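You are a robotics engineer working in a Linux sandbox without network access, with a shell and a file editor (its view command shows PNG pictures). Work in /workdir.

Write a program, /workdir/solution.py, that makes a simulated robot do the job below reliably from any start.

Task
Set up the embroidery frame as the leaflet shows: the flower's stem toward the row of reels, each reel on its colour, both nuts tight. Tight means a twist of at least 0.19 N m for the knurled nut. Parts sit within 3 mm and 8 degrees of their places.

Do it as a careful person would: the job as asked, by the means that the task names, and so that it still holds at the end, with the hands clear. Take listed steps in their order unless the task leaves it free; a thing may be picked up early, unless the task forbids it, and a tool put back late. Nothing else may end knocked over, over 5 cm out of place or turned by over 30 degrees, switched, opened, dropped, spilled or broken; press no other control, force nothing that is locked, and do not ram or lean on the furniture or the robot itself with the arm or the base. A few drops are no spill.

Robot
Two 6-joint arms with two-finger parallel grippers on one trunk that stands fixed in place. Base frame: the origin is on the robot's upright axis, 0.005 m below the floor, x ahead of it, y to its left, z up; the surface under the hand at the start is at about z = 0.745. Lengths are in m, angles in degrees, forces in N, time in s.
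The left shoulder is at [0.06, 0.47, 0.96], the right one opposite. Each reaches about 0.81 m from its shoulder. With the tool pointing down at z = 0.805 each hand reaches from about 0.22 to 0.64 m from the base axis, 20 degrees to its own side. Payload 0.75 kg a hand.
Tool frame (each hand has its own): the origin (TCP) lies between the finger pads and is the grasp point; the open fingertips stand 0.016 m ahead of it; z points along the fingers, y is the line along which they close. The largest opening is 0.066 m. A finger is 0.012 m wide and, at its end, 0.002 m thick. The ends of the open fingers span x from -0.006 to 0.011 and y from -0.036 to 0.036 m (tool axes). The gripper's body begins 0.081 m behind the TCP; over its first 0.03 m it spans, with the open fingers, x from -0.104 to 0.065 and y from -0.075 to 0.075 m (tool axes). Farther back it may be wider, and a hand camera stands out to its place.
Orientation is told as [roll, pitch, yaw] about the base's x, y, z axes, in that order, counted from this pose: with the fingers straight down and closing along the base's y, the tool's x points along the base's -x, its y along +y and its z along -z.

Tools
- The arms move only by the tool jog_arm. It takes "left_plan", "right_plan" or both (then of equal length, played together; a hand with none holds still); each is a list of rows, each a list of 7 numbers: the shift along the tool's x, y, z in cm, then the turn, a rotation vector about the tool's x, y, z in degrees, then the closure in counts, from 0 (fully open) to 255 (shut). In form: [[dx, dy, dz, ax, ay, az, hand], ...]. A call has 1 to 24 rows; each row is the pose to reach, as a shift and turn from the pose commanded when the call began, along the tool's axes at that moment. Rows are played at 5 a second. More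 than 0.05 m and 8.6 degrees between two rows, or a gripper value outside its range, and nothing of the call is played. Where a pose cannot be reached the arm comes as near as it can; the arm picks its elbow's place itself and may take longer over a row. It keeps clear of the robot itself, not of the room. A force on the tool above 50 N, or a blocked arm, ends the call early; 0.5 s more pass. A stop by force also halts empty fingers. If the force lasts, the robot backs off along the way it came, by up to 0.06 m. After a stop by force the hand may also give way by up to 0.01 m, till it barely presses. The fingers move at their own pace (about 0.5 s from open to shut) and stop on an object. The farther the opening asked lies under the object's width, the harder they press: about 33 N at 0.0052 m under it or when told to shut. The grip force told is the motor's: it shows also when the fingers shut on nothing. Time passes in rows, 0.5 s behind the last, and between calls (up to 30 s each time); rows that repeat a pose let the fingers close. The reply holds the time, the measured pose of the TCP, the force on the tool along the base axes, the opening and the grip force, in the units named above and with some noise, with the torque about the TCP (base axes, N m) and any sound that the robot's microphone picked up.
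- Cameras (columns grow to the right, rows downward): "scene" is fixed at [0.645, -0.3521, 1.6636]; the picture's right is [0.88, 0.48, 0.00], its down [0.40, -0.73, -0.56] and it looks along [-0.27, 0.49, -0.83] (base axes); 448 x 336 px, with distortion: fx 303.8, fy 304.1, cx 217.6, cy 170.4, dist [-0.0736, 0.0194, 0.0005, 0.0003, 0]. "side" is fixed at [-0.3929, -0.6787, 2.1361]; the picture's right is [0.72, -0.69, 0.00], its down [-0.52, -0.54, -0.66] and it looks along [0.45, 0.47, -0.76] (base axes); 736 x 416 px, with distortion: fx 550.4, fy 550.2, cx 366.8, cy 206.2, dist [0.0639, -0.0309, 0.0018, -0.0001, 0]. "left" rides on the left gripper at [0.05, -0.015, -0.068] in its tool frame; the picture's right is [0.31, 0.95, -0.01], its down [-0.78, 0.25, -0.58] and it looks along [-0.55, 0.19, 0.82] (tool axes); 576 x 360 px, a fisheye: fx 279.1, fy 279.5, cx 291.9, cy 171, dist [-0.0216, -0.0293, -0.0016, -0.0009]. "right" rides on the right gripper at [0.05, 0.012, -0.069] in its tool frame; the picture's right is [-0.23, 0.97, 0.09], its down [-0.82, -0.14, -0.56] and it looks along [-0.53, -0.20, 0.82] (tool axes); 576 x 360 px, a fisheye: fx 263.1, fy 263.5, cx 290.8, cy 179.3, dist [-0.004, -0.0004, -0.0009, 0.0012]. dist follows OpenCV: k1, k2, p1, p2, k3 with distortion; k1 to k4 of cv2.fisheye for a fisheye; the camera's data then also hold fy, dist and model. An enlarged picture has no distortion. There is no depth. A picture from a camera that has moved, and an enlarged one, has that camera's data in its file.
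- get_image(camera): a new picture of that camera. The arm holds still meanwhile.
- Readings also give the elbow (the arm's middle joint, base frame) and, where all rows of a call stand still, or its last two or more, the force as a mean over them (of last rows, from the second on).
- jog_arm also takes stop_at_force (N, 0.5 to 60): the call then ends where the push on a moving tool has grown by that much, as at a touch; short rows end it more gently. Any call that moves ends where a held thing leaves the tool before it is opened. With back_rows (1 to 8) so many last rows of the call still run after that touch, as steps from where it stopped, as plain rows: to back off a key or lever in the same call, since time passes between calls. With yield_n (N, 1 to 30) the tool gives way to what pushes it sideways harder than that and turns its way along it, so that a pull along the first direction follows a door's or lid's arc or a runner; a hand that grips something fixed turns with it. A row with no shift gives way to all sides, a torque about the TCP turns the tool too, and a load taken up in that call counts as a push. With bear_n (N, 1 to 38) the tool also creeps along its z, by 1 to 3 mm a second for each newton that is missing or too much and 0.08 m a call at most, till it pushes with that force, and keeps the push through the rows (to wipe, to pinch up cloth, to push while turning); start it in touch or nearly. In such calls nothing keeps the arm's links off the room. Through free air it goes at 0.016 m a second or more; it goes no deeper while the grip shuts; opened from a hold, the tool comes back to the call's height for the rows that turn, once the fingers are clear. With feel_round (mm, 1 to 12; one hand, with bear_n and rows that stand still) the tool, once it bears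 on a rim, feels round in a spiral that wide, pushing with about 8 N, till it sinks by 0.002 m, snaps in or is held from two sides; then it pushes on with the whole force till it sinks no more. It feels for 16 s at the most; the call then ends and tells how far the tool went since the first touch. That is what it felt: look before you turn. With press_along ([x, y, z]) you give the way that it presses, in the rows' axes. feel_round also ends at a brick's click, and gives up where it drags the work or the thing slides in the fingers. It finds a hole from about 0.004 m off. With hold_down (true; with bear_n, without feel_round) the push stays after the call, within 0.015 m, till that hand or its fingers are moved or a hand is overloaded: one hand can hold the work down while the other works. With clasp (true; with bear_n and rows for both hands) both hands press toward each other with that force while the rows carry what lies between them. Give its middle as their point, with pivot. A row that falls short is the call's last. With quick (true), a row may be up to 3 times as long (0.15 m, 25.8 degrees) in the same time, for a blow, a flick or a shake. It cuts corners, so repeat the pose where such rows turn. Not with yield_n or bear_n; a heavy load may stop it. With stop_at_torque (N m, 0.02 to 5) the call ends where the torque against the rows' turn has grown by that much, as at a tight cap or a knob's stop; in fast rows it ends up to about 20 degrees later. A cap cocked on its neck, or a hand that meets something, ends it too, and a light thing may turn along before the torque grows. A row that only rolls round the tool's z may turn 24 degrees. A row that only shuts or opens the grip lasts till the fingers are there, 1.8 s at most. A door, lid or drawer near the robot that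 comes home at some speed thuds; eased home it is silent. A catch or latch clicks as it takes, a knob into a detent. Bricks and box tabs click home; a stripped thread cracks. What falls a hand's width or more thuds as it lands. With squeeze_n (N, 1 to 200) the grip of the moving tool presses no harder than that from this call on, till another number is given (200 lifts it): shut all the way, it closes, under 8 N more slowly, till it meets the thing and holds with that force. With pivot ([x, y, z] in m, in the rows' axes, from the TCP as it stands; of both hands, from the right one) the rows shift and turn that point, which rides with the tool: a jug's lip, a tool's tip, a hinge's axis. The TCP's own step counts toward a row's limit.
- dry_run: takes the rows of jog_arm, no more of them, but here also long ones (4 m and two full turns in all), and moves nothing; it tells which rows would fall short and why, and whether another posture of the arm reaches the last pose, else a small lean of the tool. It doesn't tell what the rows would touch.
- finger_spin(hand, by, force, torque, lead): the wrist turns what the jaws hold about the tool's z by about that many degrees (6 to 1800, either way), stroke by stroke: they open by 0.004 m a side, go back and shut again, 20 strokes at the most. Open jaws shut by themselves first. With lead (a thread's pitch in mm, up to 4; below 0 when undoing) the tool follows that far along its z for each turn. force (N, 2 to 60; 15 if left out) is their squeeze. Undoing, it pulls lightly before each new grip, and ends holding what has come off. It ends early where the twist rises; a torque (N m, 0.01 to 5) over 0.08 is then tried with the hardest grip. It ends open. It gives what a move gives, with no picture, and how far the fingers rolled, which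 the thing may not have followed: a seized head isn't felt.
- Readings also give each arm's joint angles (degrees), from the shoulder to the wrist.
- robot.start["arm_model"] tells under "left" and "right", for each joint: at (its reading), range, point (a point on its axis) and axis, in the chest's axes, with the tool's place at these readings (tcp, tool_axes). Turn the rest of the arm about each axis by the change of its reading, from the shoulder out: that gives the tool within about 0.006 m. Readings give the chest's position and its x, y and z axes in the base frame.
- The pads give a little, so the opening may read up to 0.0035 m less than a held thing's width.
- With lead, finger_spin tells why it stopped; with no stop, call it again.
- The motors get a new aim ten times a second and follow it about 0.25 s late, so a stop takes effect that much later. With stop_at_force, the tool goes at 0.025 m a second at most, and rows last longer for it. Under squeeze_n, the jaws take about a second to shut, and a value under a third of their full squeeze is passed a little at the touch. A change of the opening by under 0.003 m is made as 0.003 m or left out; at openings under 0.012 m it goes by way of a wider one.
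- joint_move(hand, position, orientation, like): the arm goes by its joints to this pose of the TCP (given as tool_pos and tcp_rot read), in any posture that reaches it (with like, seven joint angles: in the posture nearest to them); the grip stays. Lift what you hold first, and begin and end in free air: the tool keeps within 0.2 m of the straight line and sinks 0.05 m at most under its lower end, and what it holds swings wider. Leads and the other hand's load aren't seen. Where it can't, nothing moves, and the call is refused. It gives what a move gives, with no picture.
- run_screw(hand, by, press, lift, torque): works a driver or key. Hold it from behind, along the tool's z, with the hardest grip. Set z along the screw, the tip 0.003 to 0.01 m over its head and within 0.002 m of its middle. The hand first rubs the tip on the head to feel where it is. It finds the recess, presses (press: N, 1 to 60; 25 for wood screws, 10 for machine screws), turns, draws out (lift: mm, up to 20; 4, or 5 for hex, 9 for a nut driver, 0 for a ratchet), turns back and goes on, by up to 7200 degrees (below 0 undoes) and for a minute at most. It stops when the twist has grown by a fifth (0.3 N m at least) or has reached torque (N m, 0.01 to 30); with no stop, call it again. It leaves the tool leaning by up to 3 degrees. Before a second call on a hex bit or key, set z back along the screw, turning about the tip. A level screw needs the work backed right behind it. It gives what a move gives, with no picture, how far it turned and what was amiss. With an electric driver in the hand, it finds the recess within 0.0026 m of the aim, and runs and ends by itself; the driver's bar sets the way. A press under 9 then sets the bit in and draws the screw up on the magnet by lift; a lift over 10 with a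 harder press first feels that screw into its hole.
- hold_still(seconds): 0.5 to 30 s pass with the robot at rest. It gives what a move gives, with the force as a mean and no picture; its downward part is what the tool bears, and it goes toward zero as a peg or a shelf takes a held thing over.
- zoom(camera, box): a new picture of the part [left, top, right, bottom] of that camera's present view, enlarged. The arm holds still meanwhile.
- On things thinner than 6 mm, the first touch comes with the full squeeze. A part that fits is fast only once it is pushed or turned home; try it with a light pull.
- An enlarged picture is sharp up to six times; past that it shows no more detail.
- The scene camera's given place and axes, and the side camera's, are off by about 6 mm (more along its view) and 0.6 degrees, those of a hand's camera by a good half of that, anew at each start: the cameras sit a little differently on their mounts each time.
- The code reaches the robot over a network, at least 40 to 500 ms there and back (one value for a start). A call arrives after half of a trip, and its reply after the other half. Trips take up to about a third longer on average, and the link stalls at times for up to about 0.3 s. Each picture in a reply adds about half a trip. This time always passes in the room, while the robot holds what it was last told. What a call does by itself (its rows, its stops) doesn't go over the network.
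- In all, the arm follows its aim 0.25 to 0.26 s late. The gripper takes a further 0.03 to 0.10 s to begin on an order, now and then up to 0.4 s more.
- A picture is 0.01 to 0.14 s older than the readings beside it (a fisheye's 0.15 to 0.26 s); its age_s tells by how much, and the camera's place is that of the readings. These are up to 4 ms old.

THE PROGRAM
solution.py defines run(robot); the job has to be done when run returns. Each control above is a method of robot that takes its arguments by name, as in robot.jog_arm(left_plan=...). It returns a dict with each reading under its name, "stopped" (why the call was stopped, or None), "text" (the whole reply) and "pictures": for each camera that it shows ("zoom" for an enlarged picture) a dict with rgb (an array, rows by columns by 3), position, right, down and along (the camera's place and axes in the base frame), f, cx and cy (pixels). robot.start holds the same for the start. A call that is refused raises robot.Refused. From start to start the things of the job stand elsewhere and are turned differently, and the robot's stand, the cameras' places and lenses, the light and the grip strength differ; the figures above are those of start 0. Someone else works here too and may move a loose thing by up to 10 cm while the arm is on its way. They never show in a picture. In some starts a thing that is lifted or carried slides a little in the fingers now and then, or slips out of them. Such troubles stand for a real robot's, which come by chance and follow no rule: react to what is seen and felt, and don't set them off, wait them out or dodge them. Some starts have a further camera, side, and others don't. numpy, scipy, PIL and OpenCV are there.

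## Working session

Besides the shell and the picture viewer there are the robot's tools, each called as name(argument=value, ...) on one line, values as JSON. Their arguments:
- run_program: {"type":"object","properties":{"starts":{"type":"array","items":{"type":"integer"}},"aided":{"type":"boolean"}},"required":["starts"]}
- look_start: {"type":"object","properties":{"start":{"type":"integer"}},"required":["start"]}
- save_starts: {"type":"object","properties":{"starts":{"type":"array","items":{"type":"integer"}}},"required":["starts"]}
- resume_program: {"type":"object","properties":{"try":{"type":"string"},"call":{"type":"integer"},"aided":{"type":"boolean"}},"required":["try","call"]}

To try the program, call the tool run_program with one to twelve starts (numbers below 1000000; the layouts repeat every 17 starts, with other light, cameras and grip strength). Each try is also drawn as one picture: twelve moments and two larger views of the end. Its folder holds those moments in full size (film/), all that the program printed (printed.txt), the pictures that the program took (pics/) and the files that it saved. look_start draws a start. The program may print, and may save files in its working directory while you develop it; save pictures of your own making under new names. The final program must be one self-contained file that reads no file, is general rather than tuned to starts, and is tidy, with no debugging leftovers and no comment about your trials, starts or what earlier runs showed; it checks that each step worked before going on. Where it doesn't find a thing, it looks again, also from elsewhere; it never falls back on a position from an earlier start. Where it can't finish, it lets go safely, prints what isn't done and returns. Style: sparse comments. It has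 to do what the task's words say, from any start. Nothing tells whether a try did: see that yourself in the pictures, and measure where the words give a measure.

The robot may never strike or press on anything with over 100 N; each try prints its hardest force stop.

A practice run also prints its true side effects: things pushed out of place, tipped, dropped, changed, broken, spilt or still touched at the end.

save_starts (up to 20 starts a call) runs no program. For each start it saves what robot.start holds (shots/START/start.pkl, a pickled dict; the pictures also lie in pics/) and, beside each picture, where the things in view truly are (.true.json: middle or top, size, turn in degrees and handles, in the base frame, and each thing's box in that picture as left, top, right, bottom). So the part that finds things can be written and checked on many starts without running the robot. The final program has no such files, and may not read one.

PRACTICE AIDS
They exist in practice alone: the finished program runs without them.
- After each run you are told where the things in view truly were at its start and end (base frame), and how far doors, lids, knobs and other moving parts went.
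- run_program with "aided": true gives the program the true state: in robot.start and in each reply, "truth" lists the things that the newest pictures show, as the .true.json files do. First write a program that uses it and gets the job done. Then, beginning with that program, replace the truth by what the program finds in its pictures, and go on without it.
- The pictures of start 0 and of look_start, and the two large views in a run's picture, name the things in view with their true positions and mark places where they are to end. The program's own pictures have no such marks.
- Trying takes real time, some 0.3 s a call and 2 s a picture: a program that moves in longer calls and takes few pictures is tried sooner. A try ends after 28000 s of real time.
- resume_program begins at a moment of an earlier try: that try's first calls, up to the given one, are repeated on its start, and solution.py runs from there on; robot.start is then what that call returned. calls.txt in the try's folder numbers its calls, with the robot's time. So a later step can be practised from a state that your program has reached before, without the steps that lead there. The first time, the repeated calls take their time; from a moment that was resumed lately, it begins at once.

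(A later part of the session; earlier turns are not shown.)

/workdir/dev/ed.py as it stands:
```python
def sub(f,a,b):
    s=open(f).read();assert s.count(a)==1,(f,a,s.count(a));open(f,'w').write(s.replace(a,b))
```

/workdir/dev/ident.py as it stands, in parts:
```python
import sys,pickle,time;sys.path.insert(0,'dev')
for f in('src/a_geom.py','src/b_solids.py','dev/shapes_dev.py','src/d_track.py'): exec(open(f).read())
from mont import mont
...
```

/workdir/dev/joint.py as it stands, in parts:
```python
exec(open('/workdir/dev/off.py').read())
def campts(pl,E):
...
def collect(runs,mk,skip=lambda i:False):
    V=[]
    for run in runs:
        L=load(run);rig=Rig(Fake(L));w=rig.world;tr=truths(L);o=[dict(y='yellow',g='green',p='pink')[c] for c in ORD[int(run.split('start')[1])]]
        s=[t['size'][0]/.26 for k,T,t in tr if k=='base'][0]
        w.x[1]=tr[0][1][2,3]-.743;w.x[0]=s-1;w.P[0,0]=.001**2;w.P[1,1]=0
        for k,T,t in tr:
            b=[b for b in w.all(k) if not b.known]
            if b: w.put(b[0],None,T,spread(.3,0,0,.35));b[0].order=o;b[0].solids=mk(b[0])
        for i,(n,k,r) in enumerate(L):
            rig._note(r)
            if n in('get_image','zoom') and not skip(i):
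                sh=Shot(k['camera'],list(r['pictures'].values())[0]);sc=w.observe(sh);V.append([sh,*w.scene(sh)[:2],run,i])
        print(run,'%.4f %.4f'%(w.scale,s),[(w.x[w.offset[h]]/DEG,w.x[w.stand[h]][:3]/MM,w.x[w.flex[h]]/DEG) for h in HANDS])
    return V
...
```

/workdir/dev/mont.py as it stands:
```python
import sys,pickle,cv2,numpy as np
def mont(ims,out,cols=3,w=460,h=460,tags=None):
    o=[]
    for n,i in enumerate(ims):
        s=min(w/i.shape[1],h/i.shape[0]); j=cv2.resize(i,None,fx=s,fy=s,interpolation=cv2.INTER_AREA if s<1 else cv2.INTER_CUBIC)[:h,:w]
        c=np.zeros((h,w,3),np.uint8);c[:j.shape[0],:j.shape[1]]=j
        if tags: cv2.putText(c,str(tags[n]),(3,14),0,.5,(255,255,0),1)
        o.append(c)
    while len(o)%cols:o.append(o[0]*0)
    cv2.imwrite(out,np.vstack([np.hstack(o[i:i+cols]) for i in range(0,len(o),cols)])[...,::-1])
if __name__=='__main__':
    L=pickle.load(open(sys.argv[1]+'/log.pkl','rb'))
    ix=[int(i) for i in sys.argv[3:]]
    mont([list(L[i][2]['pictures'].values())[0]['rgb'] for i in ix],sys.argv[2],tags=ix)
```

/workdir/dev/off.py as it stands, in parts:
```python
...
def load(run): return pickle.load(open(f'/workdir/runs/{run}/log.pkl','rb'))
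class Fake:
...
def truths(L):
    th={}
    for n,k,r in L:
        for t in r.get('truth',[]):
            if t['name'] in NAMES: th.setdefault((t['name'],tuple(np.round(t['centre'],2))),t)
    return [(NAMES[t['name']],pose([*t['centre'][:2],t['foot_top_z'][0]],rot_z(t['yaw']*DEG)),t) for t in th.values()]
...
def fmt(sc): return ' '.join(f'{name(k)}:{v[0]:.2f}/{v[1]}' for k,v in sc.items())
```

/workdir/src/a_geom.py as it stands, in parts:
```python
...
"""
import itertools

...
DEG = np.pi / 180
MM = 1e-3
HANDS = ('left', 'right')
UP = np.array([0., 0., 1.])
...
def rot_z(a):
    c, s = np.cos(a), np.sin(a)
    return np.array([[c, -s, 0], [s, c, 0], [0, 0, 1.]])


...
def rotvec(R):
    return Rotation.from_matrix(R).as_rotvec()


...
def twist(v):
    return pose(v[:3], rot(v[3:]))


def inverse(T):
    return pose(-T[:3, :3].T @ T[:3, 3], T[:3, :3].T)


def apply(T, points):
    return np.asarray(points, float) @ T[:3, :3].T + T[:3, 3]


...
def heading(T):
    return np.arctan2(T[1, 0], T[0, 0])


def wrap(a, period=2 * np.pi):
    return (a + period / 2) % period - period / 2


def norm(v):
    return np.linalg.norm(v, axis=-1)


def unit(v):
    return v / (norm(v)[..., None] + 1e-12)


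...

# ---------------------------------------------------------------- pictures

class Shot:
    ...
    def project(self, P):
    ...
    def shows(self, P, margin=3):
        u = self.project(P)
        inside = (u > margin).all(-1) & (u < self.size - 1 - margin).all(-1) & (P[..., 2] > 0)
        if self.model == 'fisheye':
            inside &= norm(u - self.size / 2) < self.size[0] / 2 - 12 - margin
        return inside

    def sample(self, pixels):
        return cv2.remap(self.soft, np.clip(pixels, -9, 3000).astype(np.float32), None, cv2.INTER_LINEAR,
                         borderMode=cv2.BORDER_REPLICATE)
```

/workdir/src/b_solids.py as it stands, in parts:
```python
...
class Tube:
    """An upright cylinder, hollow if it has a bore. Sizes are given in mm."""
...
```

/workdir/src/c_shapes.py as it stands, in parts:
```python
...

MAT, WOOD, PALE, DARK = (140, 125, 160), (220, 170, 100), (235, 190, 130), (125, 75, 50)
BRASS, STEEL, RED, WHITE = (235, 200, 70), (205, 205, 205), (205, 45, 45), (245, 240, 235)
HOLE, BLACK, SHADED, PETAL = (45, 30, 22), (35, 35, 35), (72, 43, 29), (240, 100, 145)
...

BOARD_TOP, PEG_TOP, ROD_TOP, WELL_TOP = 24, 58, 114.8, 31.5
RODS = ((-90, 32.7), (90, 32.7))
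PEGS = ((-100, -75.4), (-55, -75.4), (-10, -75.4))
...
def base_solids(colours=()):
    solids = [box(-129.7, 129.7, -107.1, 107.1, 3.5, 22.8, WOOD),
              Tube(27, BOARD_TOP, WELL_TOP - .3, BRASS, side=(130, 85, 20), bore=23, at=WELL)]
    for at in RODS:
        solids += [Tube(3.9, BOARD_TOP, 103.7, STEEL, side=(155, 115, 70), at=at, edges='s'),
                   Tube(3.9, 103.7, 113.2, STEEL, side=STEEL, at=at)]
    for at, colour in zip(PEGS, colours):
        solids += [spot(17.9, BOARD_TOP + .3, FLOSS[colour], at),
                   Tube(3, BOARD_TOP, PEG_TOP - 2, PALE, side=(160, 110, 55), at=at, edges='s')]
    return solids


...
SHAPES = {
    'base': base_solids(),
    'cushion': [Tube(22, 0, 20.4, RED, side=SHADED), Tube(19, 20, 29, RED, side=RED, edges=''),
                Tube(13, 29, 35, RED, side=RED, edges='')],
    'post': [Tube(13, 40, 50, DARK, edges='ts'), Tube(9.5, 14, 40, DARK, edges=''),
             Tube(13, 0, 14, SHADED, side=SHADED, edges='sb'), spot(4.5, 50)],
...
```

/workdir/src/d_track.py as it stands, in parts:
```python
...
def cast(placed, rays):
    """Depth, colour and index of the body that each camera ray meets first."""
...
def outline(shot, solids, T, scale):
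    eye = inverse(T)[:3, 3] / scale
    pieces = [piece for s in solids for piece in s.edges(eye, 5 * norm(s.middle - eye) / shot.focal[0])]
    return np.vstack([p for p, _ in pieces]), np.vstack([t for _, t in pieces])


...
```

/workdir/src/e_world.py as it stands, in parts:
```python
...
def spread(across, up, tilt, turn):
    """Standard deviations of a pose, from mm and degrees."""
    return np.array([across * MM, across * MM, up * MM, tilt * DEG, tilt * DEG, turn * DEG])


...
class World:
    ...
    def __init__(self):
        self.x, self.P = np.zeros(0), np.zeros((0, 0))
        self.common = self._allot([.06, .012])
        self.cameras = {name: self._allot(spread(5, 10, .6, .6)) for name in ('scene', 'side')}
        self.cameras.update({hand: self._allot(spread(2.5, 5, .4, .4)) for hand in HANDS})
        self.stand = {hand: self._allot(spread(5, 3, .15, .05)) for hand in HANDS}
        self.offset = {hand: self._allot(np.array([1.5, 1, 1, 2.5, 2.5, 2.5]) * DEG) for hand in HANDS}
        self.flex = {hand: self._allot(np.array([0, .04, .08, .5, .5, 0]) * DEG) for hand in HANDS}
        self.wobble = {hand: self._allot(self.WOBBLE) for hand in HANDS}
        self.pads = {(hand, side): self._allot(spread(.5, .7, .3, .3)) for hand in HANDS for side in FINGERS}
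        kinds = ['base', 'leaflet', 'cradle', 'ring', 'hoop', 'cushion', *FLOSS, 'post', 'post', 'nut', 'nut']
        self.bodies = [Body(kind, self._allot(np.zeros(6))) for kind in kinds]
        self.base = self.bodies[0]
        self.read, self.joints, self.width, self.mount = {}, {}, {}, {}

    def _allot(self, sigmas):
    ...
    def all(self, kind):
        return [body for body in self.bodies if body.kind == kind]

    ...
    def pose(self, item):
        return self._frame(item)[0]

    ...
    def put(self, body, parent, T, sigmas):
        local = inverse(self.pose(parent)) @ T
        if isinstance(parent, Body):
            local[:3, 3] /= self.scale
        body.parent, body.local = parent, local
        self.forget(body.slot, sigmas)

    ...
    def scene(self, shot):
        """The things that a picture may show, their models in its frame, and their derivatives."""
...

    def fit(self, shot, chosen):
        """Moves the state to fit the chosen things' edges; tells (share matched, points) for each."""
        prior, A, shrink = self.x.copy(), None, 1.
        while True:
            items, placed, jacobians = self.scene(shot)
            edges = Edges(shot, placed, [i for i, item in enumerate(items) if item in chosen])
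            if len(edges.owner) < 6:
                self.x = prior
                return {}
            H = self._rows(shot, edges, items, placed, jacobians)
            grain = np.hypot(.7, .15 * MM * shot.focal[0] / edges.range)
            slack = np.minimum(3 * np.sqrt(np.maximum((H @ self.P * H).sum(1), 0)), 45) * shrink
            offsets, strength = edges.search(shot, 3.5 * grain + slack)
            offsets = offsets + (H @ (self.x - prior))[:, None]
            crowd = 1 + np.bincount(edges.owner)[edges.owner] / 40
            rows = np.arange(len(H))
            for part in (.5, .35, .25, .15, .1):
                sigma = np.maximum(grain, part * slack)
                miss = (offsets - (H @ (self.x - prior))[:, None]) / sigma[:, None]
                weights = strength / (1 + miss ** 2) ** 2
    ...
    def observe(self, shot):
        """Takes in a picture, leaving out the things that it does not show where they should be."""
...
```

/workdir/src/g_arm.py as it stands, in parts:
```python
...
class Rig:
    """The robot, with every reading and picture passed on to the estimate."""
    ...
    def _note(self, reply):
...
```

```bash
cd /workdir && python3 - <<'E'
exec(open('dev/ed.py').read())
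s=open('src/b_solids.py').read().replace('.58)','.52)');open('src/b_solids.py','w').write(s)
f='src/c_shapes.py'
s=open(f).read()
a=s.index('MAT, WOOD');b=s.index('BOARD_TOP, PEG_TOP')
s=s[:a]+'''MAT, WOOD, DARK, SHADED = (140, 125, 160), (213, 170, 125), (116, 82, 68), (60, 40, 34)
BRASS, STEEL, RED, WHITE = (235, 200, 90), (200, 193, 208), (178, 58, 64), (238, 228, 240)
HOLE, BLACK, PETAL = (38, 25, 20), (35, 35, 35), (228, 130, 168)
FLOSS = {'pink': (248, 150, 196), 'green': (75, 143, 100), 'yellow': (240, 193, 56)}

'''+s[b:]
s=s.replace('PALE','WOOD').replace('(155, 115, 70)','(160, 120, 84)').replace('(160, 110, 55)','(155, 113, 70)').replace('(130, 85, 20)','(125, 85, 30)')
open(f,'w').write(s)
sub(f,"""    'cushion': [Tube(22, 0, 20.4, RED, side=SHADED), Tube(19, 20, 29, RED, side=RED, edges=''),
                Tube(13, 29, 35, RED, side=RED, edges='')],""","""    'cushion': [Tube(21.8, 0, 19.3, SHADED, side=SHADED, edges='sb'), Tube(20.3, 19, 20, RED, side=SHADED, edges='t'),
                *(Tube(r, 20, z, RED, side=RED, edges='') for r, z in ((19.3, 26), (16, 31), (10, 35.5)))],""")
f='src/e_world.py'
sub(f,'''    def fit(self, shot, chosen):
        """Moves the state to fit the chosen things' edges; tells (share matched, points) for each."""
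        prior, A, shrink = self.x.copy(), None, 1.
''','''    def fit(self, shot, chosen, limit=45, shift=None):
        """Moves the state to fit the chosen things' edges; tells (share matched, points) for each.

        Edges are sought up to limit pixels from where they would be if the scene were moved by shift.
        """
        prior, shrink = self.x.copy(), 1.
        if shift is not None:
            eye, slot = self.eye(shot), self.cameras[shot.camera]
            T = twist(self.x[slot]) @ inverse(shift @ eye) @ eye
            self.x[slot] = np.r_[T[:3, 3], rotvec(T[:3, :3])]
''')
sub(f,"0)), 45) * shrink","0)), limit) * shrink")
E
cat > src/f_find.py <<'E'
# ---------------------------------------------------------------- finding things

AREA = np.array([[.1, -.75], [.95, .8]])
# For each kind: the height of the face that is sought, the grid (mm), the turns tried (degrees), its telling colour.
SIGNS = {
    'base': (23, 7, range(0, 180, 6), WOOD),
    'leaflet': (4, 7, range(-135, -44, 3), WHITE),
    'cradle': (11, 4, range(0, 180, 12), WOOD),
    'ring': (10, 4, range(0, 180, 12), DARK),
    'hoop': (6, 4, range(0, 360, 20), PETAL),
    'cushion': (24, 3, [0], RED),
    'post': (50, 2, [0], DARK),
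    'nut': (15, 2, [0], STEEL),
    **{name: (38, 2, [0], SHAPES[name][1].colours[0]) for name in FLOSS},
}


def tones(rgb):
    return np.log(np.asarray(rgb, np.float32) + 25) @ np.array([[1, 0, 0], [-1, -1, 1], [0, 1, 0]], np.float32)


def likeness(rgb, colour):
    expected = tones(colour)
    allowed = np.array([.05, .07, .3]) + np.abs(expected - tones(MAT)) * [.12, .13, 0]
    return 1 / (1 + (norm((tones(rgb) - expected) / allowed) / 2.2) ** 4)


def lattice(low, high, step):
    return np.stack(np.meshgrid(*(np.arange(a, b, step) for a, b in zip(low, high))), -1).astype(float)


def level(points, z):
    return np.concatenate([points, np.full_like(points[..., :1], z)], -1)


@functools.lru_cache(None)
def template(kind, turn):
    """A thing's colours from above with a margin of mat, and the weight of each."""
    height, step = SIGNS[kind][:2]
    half = step * (int(max(norm(s.middle[:2]) + s.reach for s in SHAPES[kind]) / MM / step) + 3)
    points = lattice([-half] * 2, [half + 1] * 2, step) * MM
    depth, colour, owner = (a.reshape(*points.shape[:2], -1) for a in cast(
        [(SHAPES[kind], pose(-UP * 50, rot_z(turn * DEG)), 1.)], unit(level(points, -50).reshape(-1, 3))))
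    face = np.abs(50 - depth[..., 0] - height * MM) < .035
    margin = cv2.dilate(face.astype(np.uint8), cv2.getStructuringElement(cv2.MORPH_ELLIPSE, (7, 7)))
    weight = np.float32(face | (margin > 0) & (owner[..., 0] < 0))
    return cv2.GaussianBlur(colour, (0, 0), .7), weight / weight.sum()


def concordance(rgb, colours, weight):
    """How well the contrasts about each point of a picture agree with a template's, up to 1."""
    picture, pattern = (tones(c) * np.float32([2, 1.3, 1]) for c in (rgb, colours))
    pattern -= (pattern * weight[..., None]).sum((0, 1))
    common = sum(cv2.filter2D(picture[..., c], -1, pattern[..., c] * weight) for c in range(3))
    variance = cv2.filter2D((picture ** 2).sum(-1), -1, weight) - (cv2.filter2D(picture, -1, weight) ** 2).sum(-1)
    return 2 * common / (variance + (pattern ** 2 * weight[..., None]).sum())


class Sight:
    """A picture with its colours balanced on the mat, set against the estimate."""

    def __init__(self, world, shot):
        self.world, self.shot = world, shot
        pixels = lattice([0, 0], shot.size + 3, 4)
        rays, eye = shot.rays(pixels), world.eye(shot)
        self.items, placed, _ = world.scene(shot)
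        self.depth, _, self.owner = cast(placed, rays.reshape(-1, 3))
        self.columns = pixels.shape[1]
        down = rays @ eye[:3, :3].T
        ground = eye[:3, 3] + down * (world.table - eye[2, 3]) / np.minimum(down[..., 2:], -1e-6)
        rgb = shot.sample(pixels)
        bare = shot.shows(rays) & (self.owner < 0).reshape(rays.shape[:2]) & (rgb[..., 1] > 65)
        rgb = rgb[bare & (np.abs(ground[..., :2] - [.5, .05]) < [.27, .5]).all(-1)]
        if len(rgb) > 400:
            purple = (.35 * rgb[:, 0] + .65 * rgb[:, 2]) / rgb[:, 1]
            world.gain[shot.camera] = MAT / np.median(rgb[purple > np.quantile(purple, .85) - .03], 0)
        self.gain = world.gain.get(shot.camera, 1.)

    def colours(self, points, ignored=()):
        """The colours at a grid of points, and where the picture has a clear view of them."""
        P = apply(inverse(self.world.eye(self.shot)), points)
        pixels = self.shot.project(P)
        cell = np.round(np.clip(pixels, 0, self.shot.size - 1) / 4).astype(int) @ [1, self.columns]
        blocks = np.array([item not in ignored for item in self.items] + [False])
        return self.shot.sample(pixels) * self.gain, self.shot.shows(P) & ~blocks[self.owner[cell]]

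    def candidates(self, kind, ignored):
        height, step, turns, colour = SIGNS[kind]
        size, table = MM * (1 if kind == 'leaflet' else self.world.scale), self.world.table
        points = lattice(*AREA, step * size)
        rgb, clear = self.colours(level(points, table + height * size), ignored)
        x, y, w, h = cv2.boundingRect(cv2.dilate(clear.astype(np.uint8), np.ones((9, 9))))
        if not w:
            return
        rgb[~clear] = MAT
        rgb, points = rgb[y:y + h, x:x + w], points[y:y + h, x:x + w]
        scores = np.array([concordance(rgb, *template(kind, turn)) for turn in turns])
        best = scores.max(0)
        peaks = np.argwhere((best == cv2.dilate(best, np.ones((9, 9)))) & (best > .35))
        for i, j in sorted(peaks, key=lambda p: -best[p[0], p[1]])[:3 if len(turns) > 1 else 7]:
            yield pose([*points[i, j], table], rot_z(turns[scores[:, i, j].argmax()] * DEG))

    def agreement(self, body):
        """How well the picture has the body's telling colour, over how many pixels, and its share in view."""
        items, placed, _ = self.world.scene(self.shot)
        i = items.index(body)
        solids, T, scale = placed[i]
        corners = self.shot.project(apply(T, outline(self.shot, solids, T, scale)[0] * scale))
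        low, high = np.clip([corners.min(0), corners.max(0)], -self.shot.size, 2 * self.shot.size)
        step = max((high - low).max() / 45, 1)
        pixels = lattice(low, high + 1, step).reshape(-1, 2)
        rays = self.shot.rays(pixels)
        _, colour, owner = cast(placed, rays)
        shown = (owner == i) & self.shot.shows(rays)
        telling = shown & (colour == SIGNS[body.kind][3]).all(1)
        if not telling.any():
            return 0, 0, 0
        rgb = self.shot.sample(pixels[None, telling]) * self.gain
        return (likeness(rgb, SIGNS[body.kind][3]).mean(), telling.sum() * step ** 2,
                shown.sum() / (cast([placed[i]], rays)[2] == 0).sum())

    def peg_colours(self, T):
        """The colours under the pegs of a base at this pose, if they show there."""
        ring = 12 * np.array([rot_z(a)[0, :2] for a in np.arange(12) * 30 * DEG])
        points = level(np.array(PEGS)[:, None] + ring, BOARD_TOP) * MM * self.world.scale
        rgb, clear = self.colours(apply(T, points), self.world.bodies)
        shares = {name: (likeness(rgb, colour) * clear).mean(1) for name, colour in FLOSS.items()}
        order = max(itertools.permutations(FLOSS), key=lambda o: sum(shares[n][i] for i, n in enumerate(o)))
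        return order if np.median([shares[n][i] for i, n in enumerate(order)]) > .5 else None

    def confirms(self, body, shift=None):
        world, T = self.world, self.world.pose(body)
        slack = (30 if body.kind in ('base', 'leaflet') else 2.5 * SIGNS[body.kind][1]) * MM
        limit = slack * self.shot.focal[0] / norm(T[:3, 3] - world.eye(self.shot)[:3, 3])
        share, count = world.fit(self.shot, [body], limit, shift).get(body, (0, 0))
        if share < .5 or count < 14:
            return False
        like, area, in_view = self.agreement(body)
        return like > .5 and area > 30 and in_view > .55

    def find(self, body):
        """Looks for a body anywhere on the table."""
        for T in self.candidates(body.kind, [body]):
            with self.world.trial() as keep:
                self.world.put(body, None, T, spread(40, 0, 0, 10 if len(SIGNS[body.kind][2]) > 1 else 0))
                if self.agreement(body)[0] > .25 and self.confirms(body):
                    return keep()
        return False

    def anchor(self):
        """Finds the base, and with it a camera's error, however large."""
        world, base = self.world, self.world.base
        for T in self.candidates('base', world.bodies):
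            for T in (T, T @ pose(R=rot_z(np.pi))):
                with world.trial() as keep:
                    if not base.known:
                        world.put(base, None, T, spread(40, 0, 0, 10))
                    shift = T @ inverse(world.pose(base))
                    if abs(heading(shift)) < 25 * DEG and self.confirms(base, shift):
                        order = self.peg_colours(world.pose(base))
                        if order:
                            world.pegs, base.solids = order, base_solids(order)
                            world.anchored.add(self.shot.camera)
                            return keep()
        return False


E
python3 - <<'E'
exec(open('/workdir/dev/ed.py').read())
sub('/workdir/src/a_geom.py','import itertools','import contextlib\nimport functools\nimport itertools')
f='/workdir/src/e_world.py'
sub(f,'''        self.read, self.joints, self.width, self.mount = {}, {}, {}, {}
''','''        self.read, self.joints, self.width, self.mount, self.gain = {}, {}, {}, {}, {}
        self.pegs, self.anchored = (), set()

    @contextlib.contextmanager
    def trial(self):
        """Undoes the changes made within it, unless the function that it gives is called."""
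        x, P, kept = self.x.copy(), self.P.copy(), []
        places = [(body.parent, body.local) for body in self.bodies]
        yield lambda: kept.append(True) or True
        if not kept:
            self.x, self.P = x, P
            for body, place in zip(self.bodies, places):
                body.parent, body.local = place
''')
E
cat > t.py <<'E'
exec(open('dev/off.py').read())
for st in map(int,sys.argv[1:]):
    L=load(f'008_start{st}');rig=Rig(Fake(L));w=rig.world;tr=truths(L);print('start',st)
    for i,(n,k,r) in enumerate(L):
        rig._note(r)
        if n=='get_image':
            sh=Shot(k['camera'],r['pictures'][k['camera']]);t=time.time();out=[]
            if sh.camera not in w.anchored:
                if sh.camera in HANDS: w.fit(sh,[sh.camera])
                out.append('anchor %s'%Sight(w,sh).anchor())
            if sh.camera in w.anchored:
                sc=w.observe(sh);out.append(fmt({k:v for k,v in sc.items() if v[0]<.45}));S=Sight(w,sh)
                for b in w.bodies:
                    if not b.known and (sh.camera in HANDS or b.kind=='leaflet') and S.find(b):
                        S=Sight(w,sh)
                        T=w.pose(b);e=min([(norm(T[:2,3]-Tt[:2,3]),wrap(heading(T)-heading(Tt))/DEG) for kk,Tt,_ in tr if kk==b.kind] or [(9,0)])
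                        out.append(f'+{b.kind}({e[0]*1e3:.0f}'+(f',{e[1]:.0f})' if len(SIGNS[b.kind][2])>1 else ')'))
            print(i,sh.camera,'%.1fs'%(time.time()-t),*out)
    print('  missing',[b.kind for b in w.bodies if not b.known],w.pegs,w.scale)
E
python3 t.py 4 1 6 > o1.txt & python3 t.py 10 12 15; wait; cat o1.txt
```

```text
start 10
5 scene 1.1s anchor False
6 side 1.2s anchor True 
7 left 0.5s anchor False
9 left 0.6s anchor False
11 left 0.3s anchor False
13 left 0.3s anchor False
15 right 0.7s anchor False
17 right 6.7s anchor True  +leaflet(1,0) +ring(3,0) +hoop(1,2) +cushion(1) +pink(1) +post(1) +nut(2) +nut(1)
19 right 1.4s 
21 right 1.5s  +post(0)
  missing ['cradle', 'green', 'yellow'] ('yellow', 'green', 'pink') 0.9666832022955631
start 12
5 scene 0.3s anchor False
6 side 1.1s anchor True  +leaflet(9000,0)
7 left 0.5s anchor False
9 left 4.2s anchor True  +cradle(6,-180)
11 left 3.8s  +hoop(7,2)
13 left 1.4s 
15 right 0.4s anchor False
17 right 0.4s anchor False
19 right 0.4s anchor False
21 right 0.4s anchor False
  missing ['ring', 'cushion', 'pink', 'green', 'yellow', 'post', 'post', 'nut', 'nut'] ('green', 'pink', 'yellow') 1.0345961153221224
start 15
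5 scene 1.1s anchor True  +leaflet(9000,0)
6 side 0.4s anchor True 
7 left 0.4s anchor False
9 left 5.5s anchor True  +ring(5,-0) +cushion(5)
11 left 2.5s 
13 left 2.2s  +cradle(3,-180)
15 right 0.4s anchor False
17 right 2.3s anchor True cushion:0.44/16 +yellow(5) +post(3) +nut(4) +nut(5)
19 right 1.2s  +hoop(2,-0) +pink(2)
21 right 0.3s 
  missing ['green', 'post'] ('yellow', 'pink', 'green') 1.0278183643808994
start 4
5 scene 1.5s anchor False
6 side 1.1s anchor True  +leaflet(3,0)
7 left 3.2s anchor True  +hoop(4,-3)
9 left 2.7s  +ring(2,-0) +post(3)
11 left 1.5s 
13 left 1.6s  +cradle(7,-180)
15 right 0.4s anchor False
17 right 1.3s anchor False
19 right 0.7s anchor False
21 right 0.4s anchor False
  missing ['cushion', 'pink', 'green', 'yellow', 'post', 'nut', 'nut'] ('yellow', 'green', 'pink') 1.0728456499193348
start 1
6 scene 0.4s anchor False
7 side 1.3s anchor True  +leaflet(4,-0)
8 left 0.4s anchor False
10 left 3.1s anchor True  +cradle(4,180) +hoop(4,31)
12 left 1.9s  +ring(5,-0)
14 left 2.2s 
16 right 0.7s anchor False
18 right 0.4s anchor False
20 right 0.2s anchor False
22 right 0.5s anchor False
  missing ['cushion', 'pink', 'green', 'yellow', 'post', 'post', 'nut', 'nut'] ('pink', 'green', 'yellow') 1.061236609302081
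start 6
5 scene 0.5s anchor False
6 side 0.6s anchor False
7 left 5.7s anchor True  +leaflet(21,-3) +hoop(11,-1) +nut(17)
9 left 4.0s  +ring(8,0) +pink(10)
11 left 1.5s pink:0.39/4
13 left 1.9s  +cradle(4,179)
15 right 0.5s anchor False
17 right 1.2s anchor False
19 right 0.6s anchor False
21 right 0.9s anchor False
  missing ['cushion', 'green', 'yellow', 'post', 'post', 'nut'] ('yellow', 'pink', 'green') 0.9606145412193344
```

```bash
cd /workdir && python3 - <<'E'
exec(open('dev/off.py').read())
L=load('008_start4');am=L[0][2]['arm_model']
for h in HANDS: print(h,[(j['range']) for j in am[h]['joints']] if 'joints' in am[h] else am[h])
rig=Rig(Fake(L));w=rig.world;ims=[]
for i,(n,k,r) in enumerate(L):
    rig._note(r)
    if i in(5,6,13,21):
        sh=Shot(k['camera'],r['pictures'][k['camera']]);im=np.clip(sh.rgb*1.8,0,255).astype(np.uint8)
        for x,z,c in((.15,.89,(255,0,0)),(.2,.742,(0,255,0)),(.15,.8,(0,255,255))):
            P=apply(inverse(w.eye(sh)),[[x,y,z] for y in np.arange(-.7,.7,.02)])
            for p in sh.project(P)[sh.shows(P)]: cv2.circle(im,tuple(p.astype(int)),1,c,-1)
        ims.append(im)
mont(ims,'pics/m1.png',cols=2,w=700,h=440)
E
```

```text
left {'at': [40.38, 6.85, 0.0, 85.34, -0.08, 88.54, 40.36], 'range': [[-175.0, 175.0], [-104.0, 70.0], [0.0, 0.0], [2.0, 178.0], [-175.0, 175.0], [-105.0, 126.0], [-175.0, 175.0]], 'point': [[0.06, 0.47, -0.0481], [0.06, 0.47, 0.0], [0.06, 0.47, 0.0], [0.1323, 0.4085, 0.2907], [0.2846, 0.279, 0.2831], [0.3607, 0.2143, 0.2793], [0.3597, 0.2153, 0.1745]], 'axis': [[0.0, 0.0, -1.0], [0.6479, 0.7618, 0.0], [0.0, 0.0, 0.0], [0.6479, 0.7618, 0.0], [-0.7612, 0.6474, 0.0382], [0.6479, 0.7617, 0.0015], [0.0088, -0.0094, 0.9999]], 'slides': [False, False, False, False, False, False, False], 'tcp': [0.359, 0.2162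, 0.0796], 'tool_axes': [[-1.0, -0.0004, 0.008], [-0.0003, 1.0, 0.0094], [-0.008, 0.0094, -0.9999]]}
right {'at': [51.32, 14.3, 0.0, 83.6, 0.01, 82.99, 51.25], 'range': [[-175.0, 175.0], [-104.0, 70.0], [0.0, 0.0], [2.0, 178.0], [-175.0, 175.0], [-105.0, 126.0], [-175.0, 175.0]], 'point': [[0.06, -0.47, -0.048], [0.06, -0.47, 0.0], [0.06, -0.47, 0.0], [0.1424, -0.3671, 0.276], [0.2662, -0.2125, 0.2485], [0.3281, -0.1352, 0.2348], [0.3271, -0.1364, 0.13]], 'axis': [[0.0, 0.0, 1.0], [-0.7806, 0.625, 0.0], [0.0, 0.0, 0.0], [-0.7806, 0.625, 0.0], [0.6191, 0.7732, -0.1374], [-0.7806, 0.625, 0.0002], [-0.0099, -0.012, -0.9999]], 'slides': [False, False, False, False, False, False, False], 'tcp': [0.3262, -0.1376, 0.035], 'tool_axes': [[-1.0, -0.0003, 0.0091], [-0.0004, 0.9999, -0.012], [-0.0091, -0.012, -0.9999]]}
```

View /workdir/pics/m1.png

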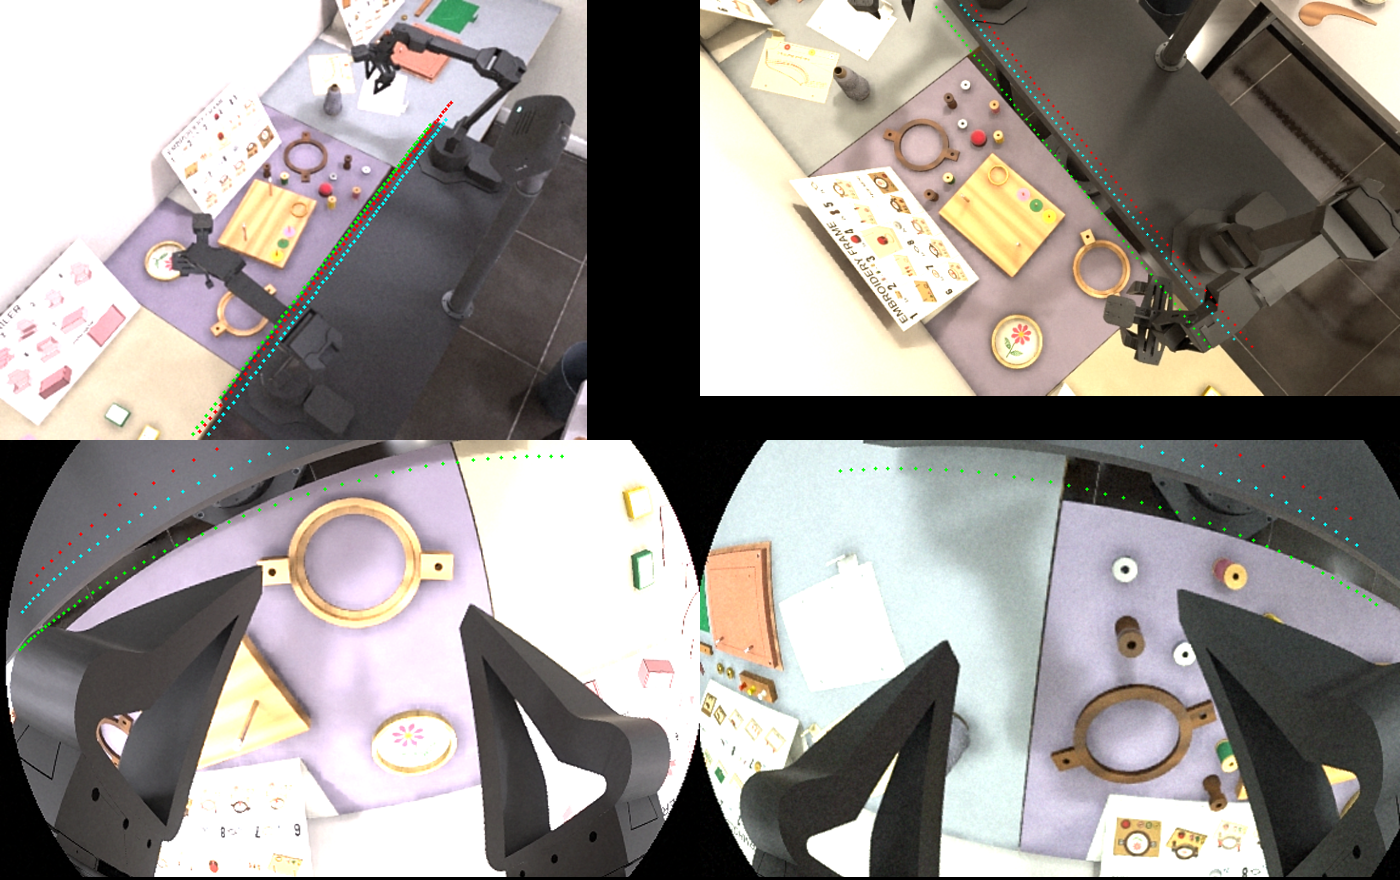

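```bash
cd /workdir && python3 - <<'E'
exec(open('dev/off.py').read())
L=load('008_start4')
rig=Rig(Fake(L));w=rig.world
w.x[w.offset['left']]=np.array([.51,-.89,-.1,-1.5,-3.2,2.9])*DEG;w.x[w.stand['left']][:3]=[-.01,0,-.004];w.x[w.offset['right']]=np.array([.35,.04,.11,-1,-.75,1.72])*DEG
A=[];B=[]
for i,(n,k,r) in enumerate(L):
    rig._note(r)
    if i in(5,6,13,21):
        sh=Shot(k['camera'],r['pictures'][k['camera']]);s=min(700/sh.size[0],440/sh.size[1])
        px={5:(322,258),6:(410,178),13:(150,95),21:(300,8)}[i]
        E=w.eye(sh);d=E[:3,:3]@sh.rays(np.array(px)/s);nrm=unit(np.array([d[2],-d[0]]));A.append(nrm);B.append(nrm@E[[0,2],3]);print(E[:3,3],d)
x=np.linalg.lstsq(np.array(A),B,rcond=None)[0];print(x.round(3)*1000,(np.array(A)@x-B)*1000)
E
```

```text
[-0.21  0.84  2.33] [ 0.23 -0.45 -0.87]
[0.43 0.22 1.88] [-0.27 -0.06 -0.96]
[0.22 0.38 1.13] [-0.1  -0.59 -0.8 ]
[ 0.23 -0.38  1.13] [-0.13 -0.26 -0.96]
[180. 905.] [ -7.78 -20.34  10.8   16.54]
```

```bash
cd /workdir && python3 - <<'E'
exec(open('dev/off.py').read())
ims=[];tags=[]
for s in list(range(17))+[19,21,34]:
    st=pickle.load(open(f'shots/{s}/start.pkl','rb'));c='side' if 'side' in st['pictures'] else 'scene'
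    sh=Shot(c,st['pictures'][c]);im=(255*(sh.rgb/255)**.6).astype(np.uint8)
    P=apply(inverse(sh.told),[[.195,y,.87] for y in np.arange(-.6,.6,.04)])
    for p in sh.project(P)[sh.shows(P)]: cv2.circle(im,tuple(p.astype(int)),1,(255,0,0),-1)
    ims.append(im);tags.append(f"{s} {st['chest position']}")
mont(ims,'pics/m1.png',cols=4,w=460,h=280,tags=tags)
E
```

```text
(no output)
```

View /workdir/pics/m1.png

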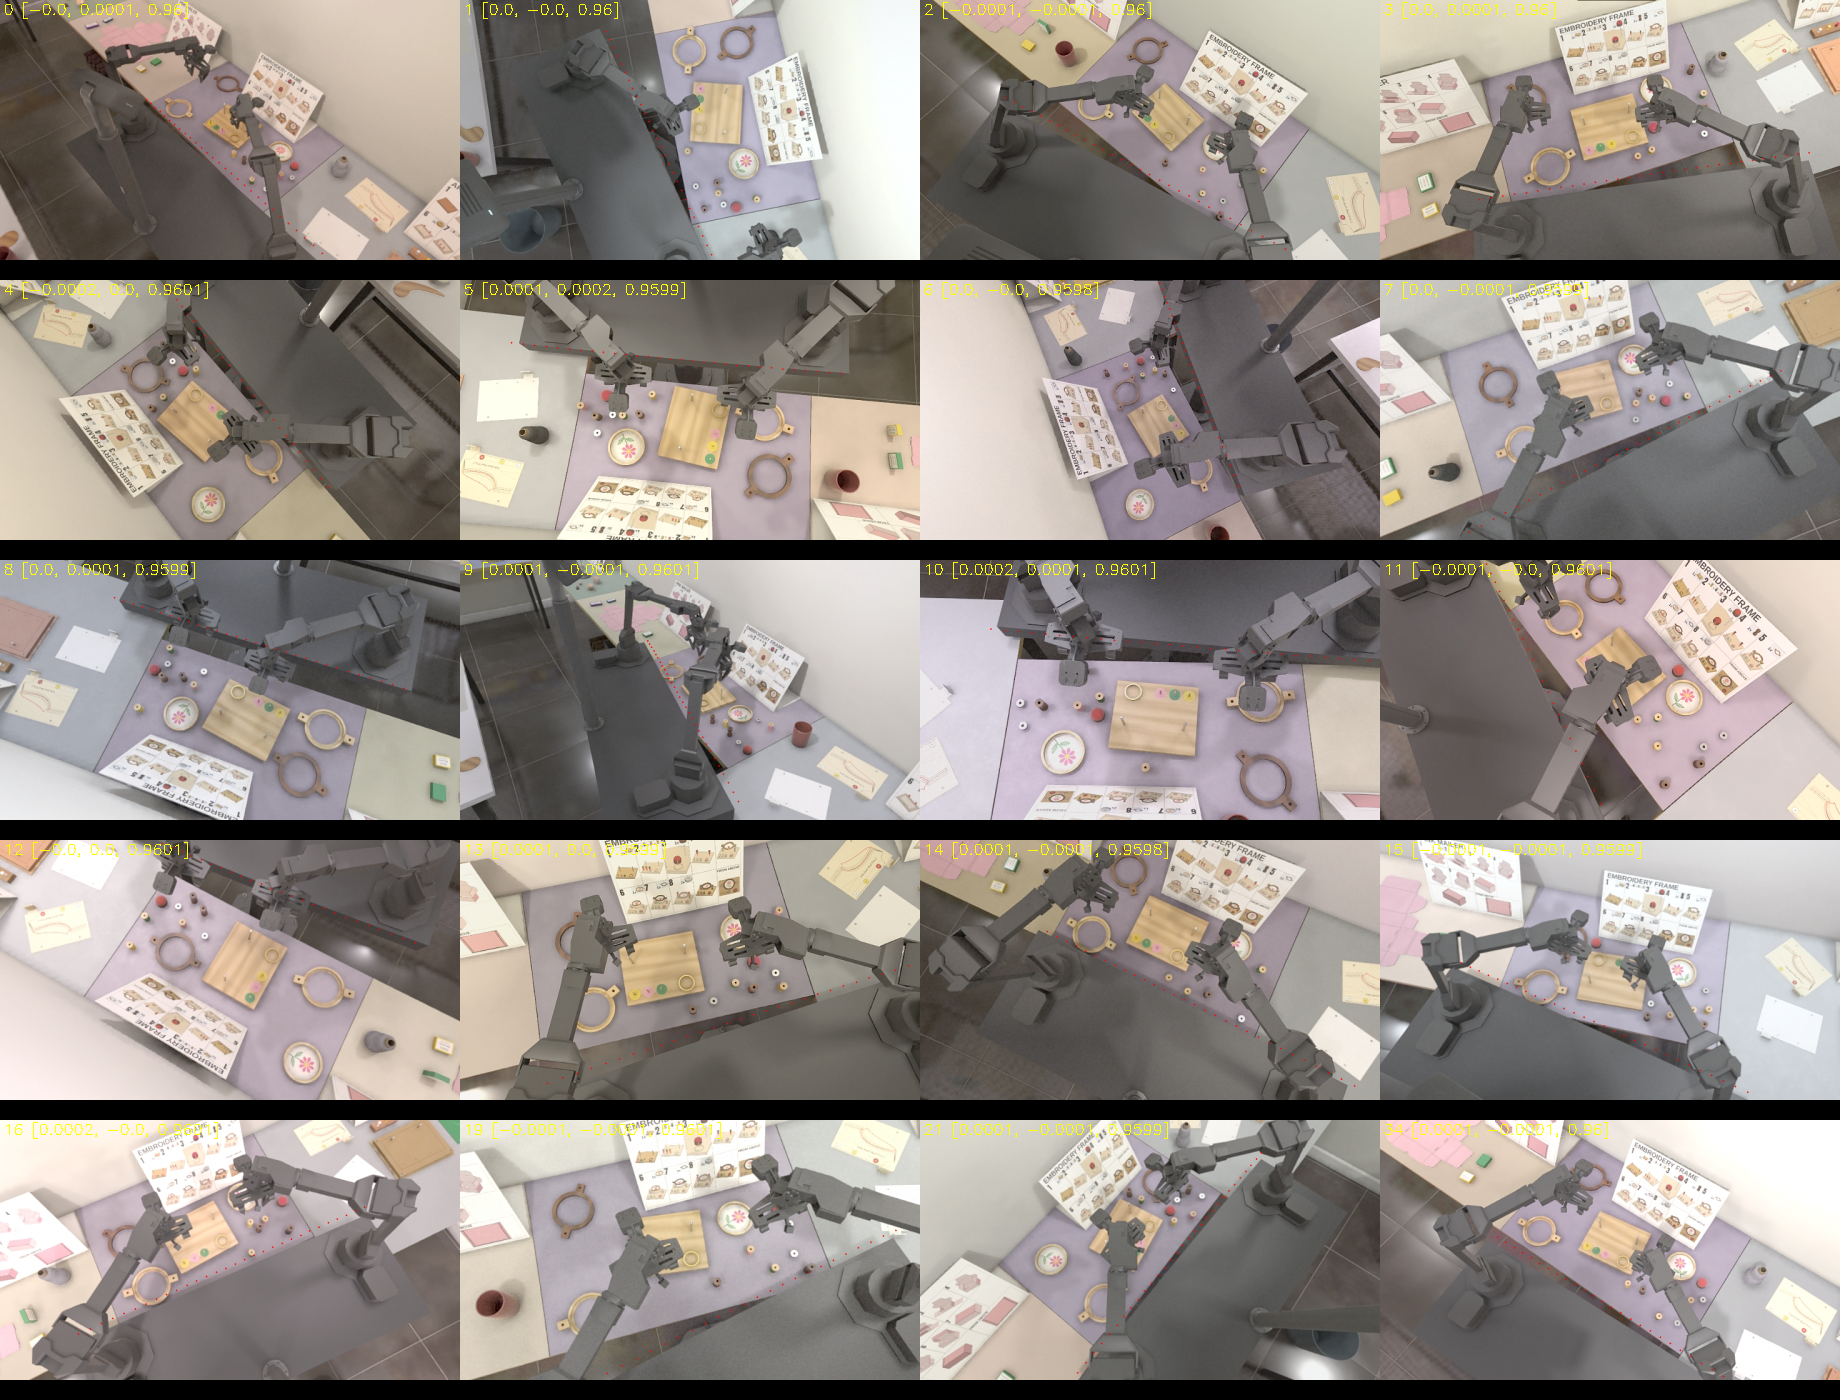

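```bash
cd /workdir && python3 - <<'E'
exec(open('dev/off.py').read())
A=[];B=[]
for s,px in((3,(270,186)),(7,(220,178)),(5,(240,346-280)),(13,(290,178)),(15,(260,217)),(21,(235,100)),(2,(190,190)),(19,(250,205))):
    st=pickle.load(open(f'shots/{s}/start.pkl','rb'));c='side' if 'side' in st['pictures'] else 'scene'
    sh=Shot(c,st['pictures'][c]);k=min(460/sh.size[0],280/sh.size[1])
    E=sh.told;d=E[:3,:3]@sh.rays(np.array(px)/k);nrm=unit(np.array([d[2],-d[0]]));A.append(nrm);B.append(nrm@E[[0,2],3])
x=np.linalg.lstsq(np.array(A),B,rcond=None)[0];print(x.round(3)*1000,(np.array(A)@x-B)*1000)
print([s for s in range(37) if 'side' not in pickle.load(open(f'shots/{s}/start.pkl','rb'))['pictures']])
E
```

```text
[ 175. 1027.] [ -41.3    26.24   27.43    9.43  -51.24  137.21 -108.74    5.6 ]
[]
```

```bash
cd /workdir && python3 - <<'E'
exec(open('dev/off.py').read())
xs=np.arange(.1,.24,.005);zs=np.arange(.74,.95,.005);ys=np.arange(-.35,.35,.01);tot=0
G=np.stack(np.meshgrid(xs,zs,ys,indexing='ij'),-1)[...,[0,2,1]]
for s in range(37):
    st=pickle.load(open(f'shots/{s}/start.pkl','rb'))
    for c in('scene','side'):
        sh=Shot(c,st['pictures'][c]);P=apply(inverse(sh.told),G).reshape(-1,len(ys),3)
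        v=np.log(sh.sample(sh.project(P)).sum(-1)+20).reshape(G.shape[:3]);g=np.abs(np.gradient(v,axis=0))*sh.shows(P).reshape(v.shape);tot=tot+np.median(g,-1)
i=np.unravel_index(tot.argmax(),tot.shape);print(xs[i[0]],zs[i[1]]);print(xs[tot.argmax(0)]);print(tot.max(0))
E
```

```text
0.17500000000000007 0.8450000000000001
[0.22 0.22 0.21 0.21 0.21 0.21 0.18 0.19 0.19 0.19 0.19 0.19 0.19 0.19 0.19 0.19 0.19 0.18 0.18 0.18 0.18 0.18 0.18 0.18 0.18 0.18 0.18 0.18 0.18 0.18 0.18 0.18 0.18 0.17 0.17 0.17 0.17 0.17 0.17
 0.17 0.17 0.17]
[4.58 4.72 4.8  4.87 4.92 4.68 4.85 5.25 5.39 5.53 5.75 5.8  5.85 5.86 5.88 6.04 6.04 6.95 7.88 8.41 8.78 9.   8.26 7.72 6.83 6.08 5.41 5.19 5.17 5.11 5.05 4.87 4.71 4.63 4.54 4.35 4.31 4.43 4.41
 4.32 4.25 4.14]
```

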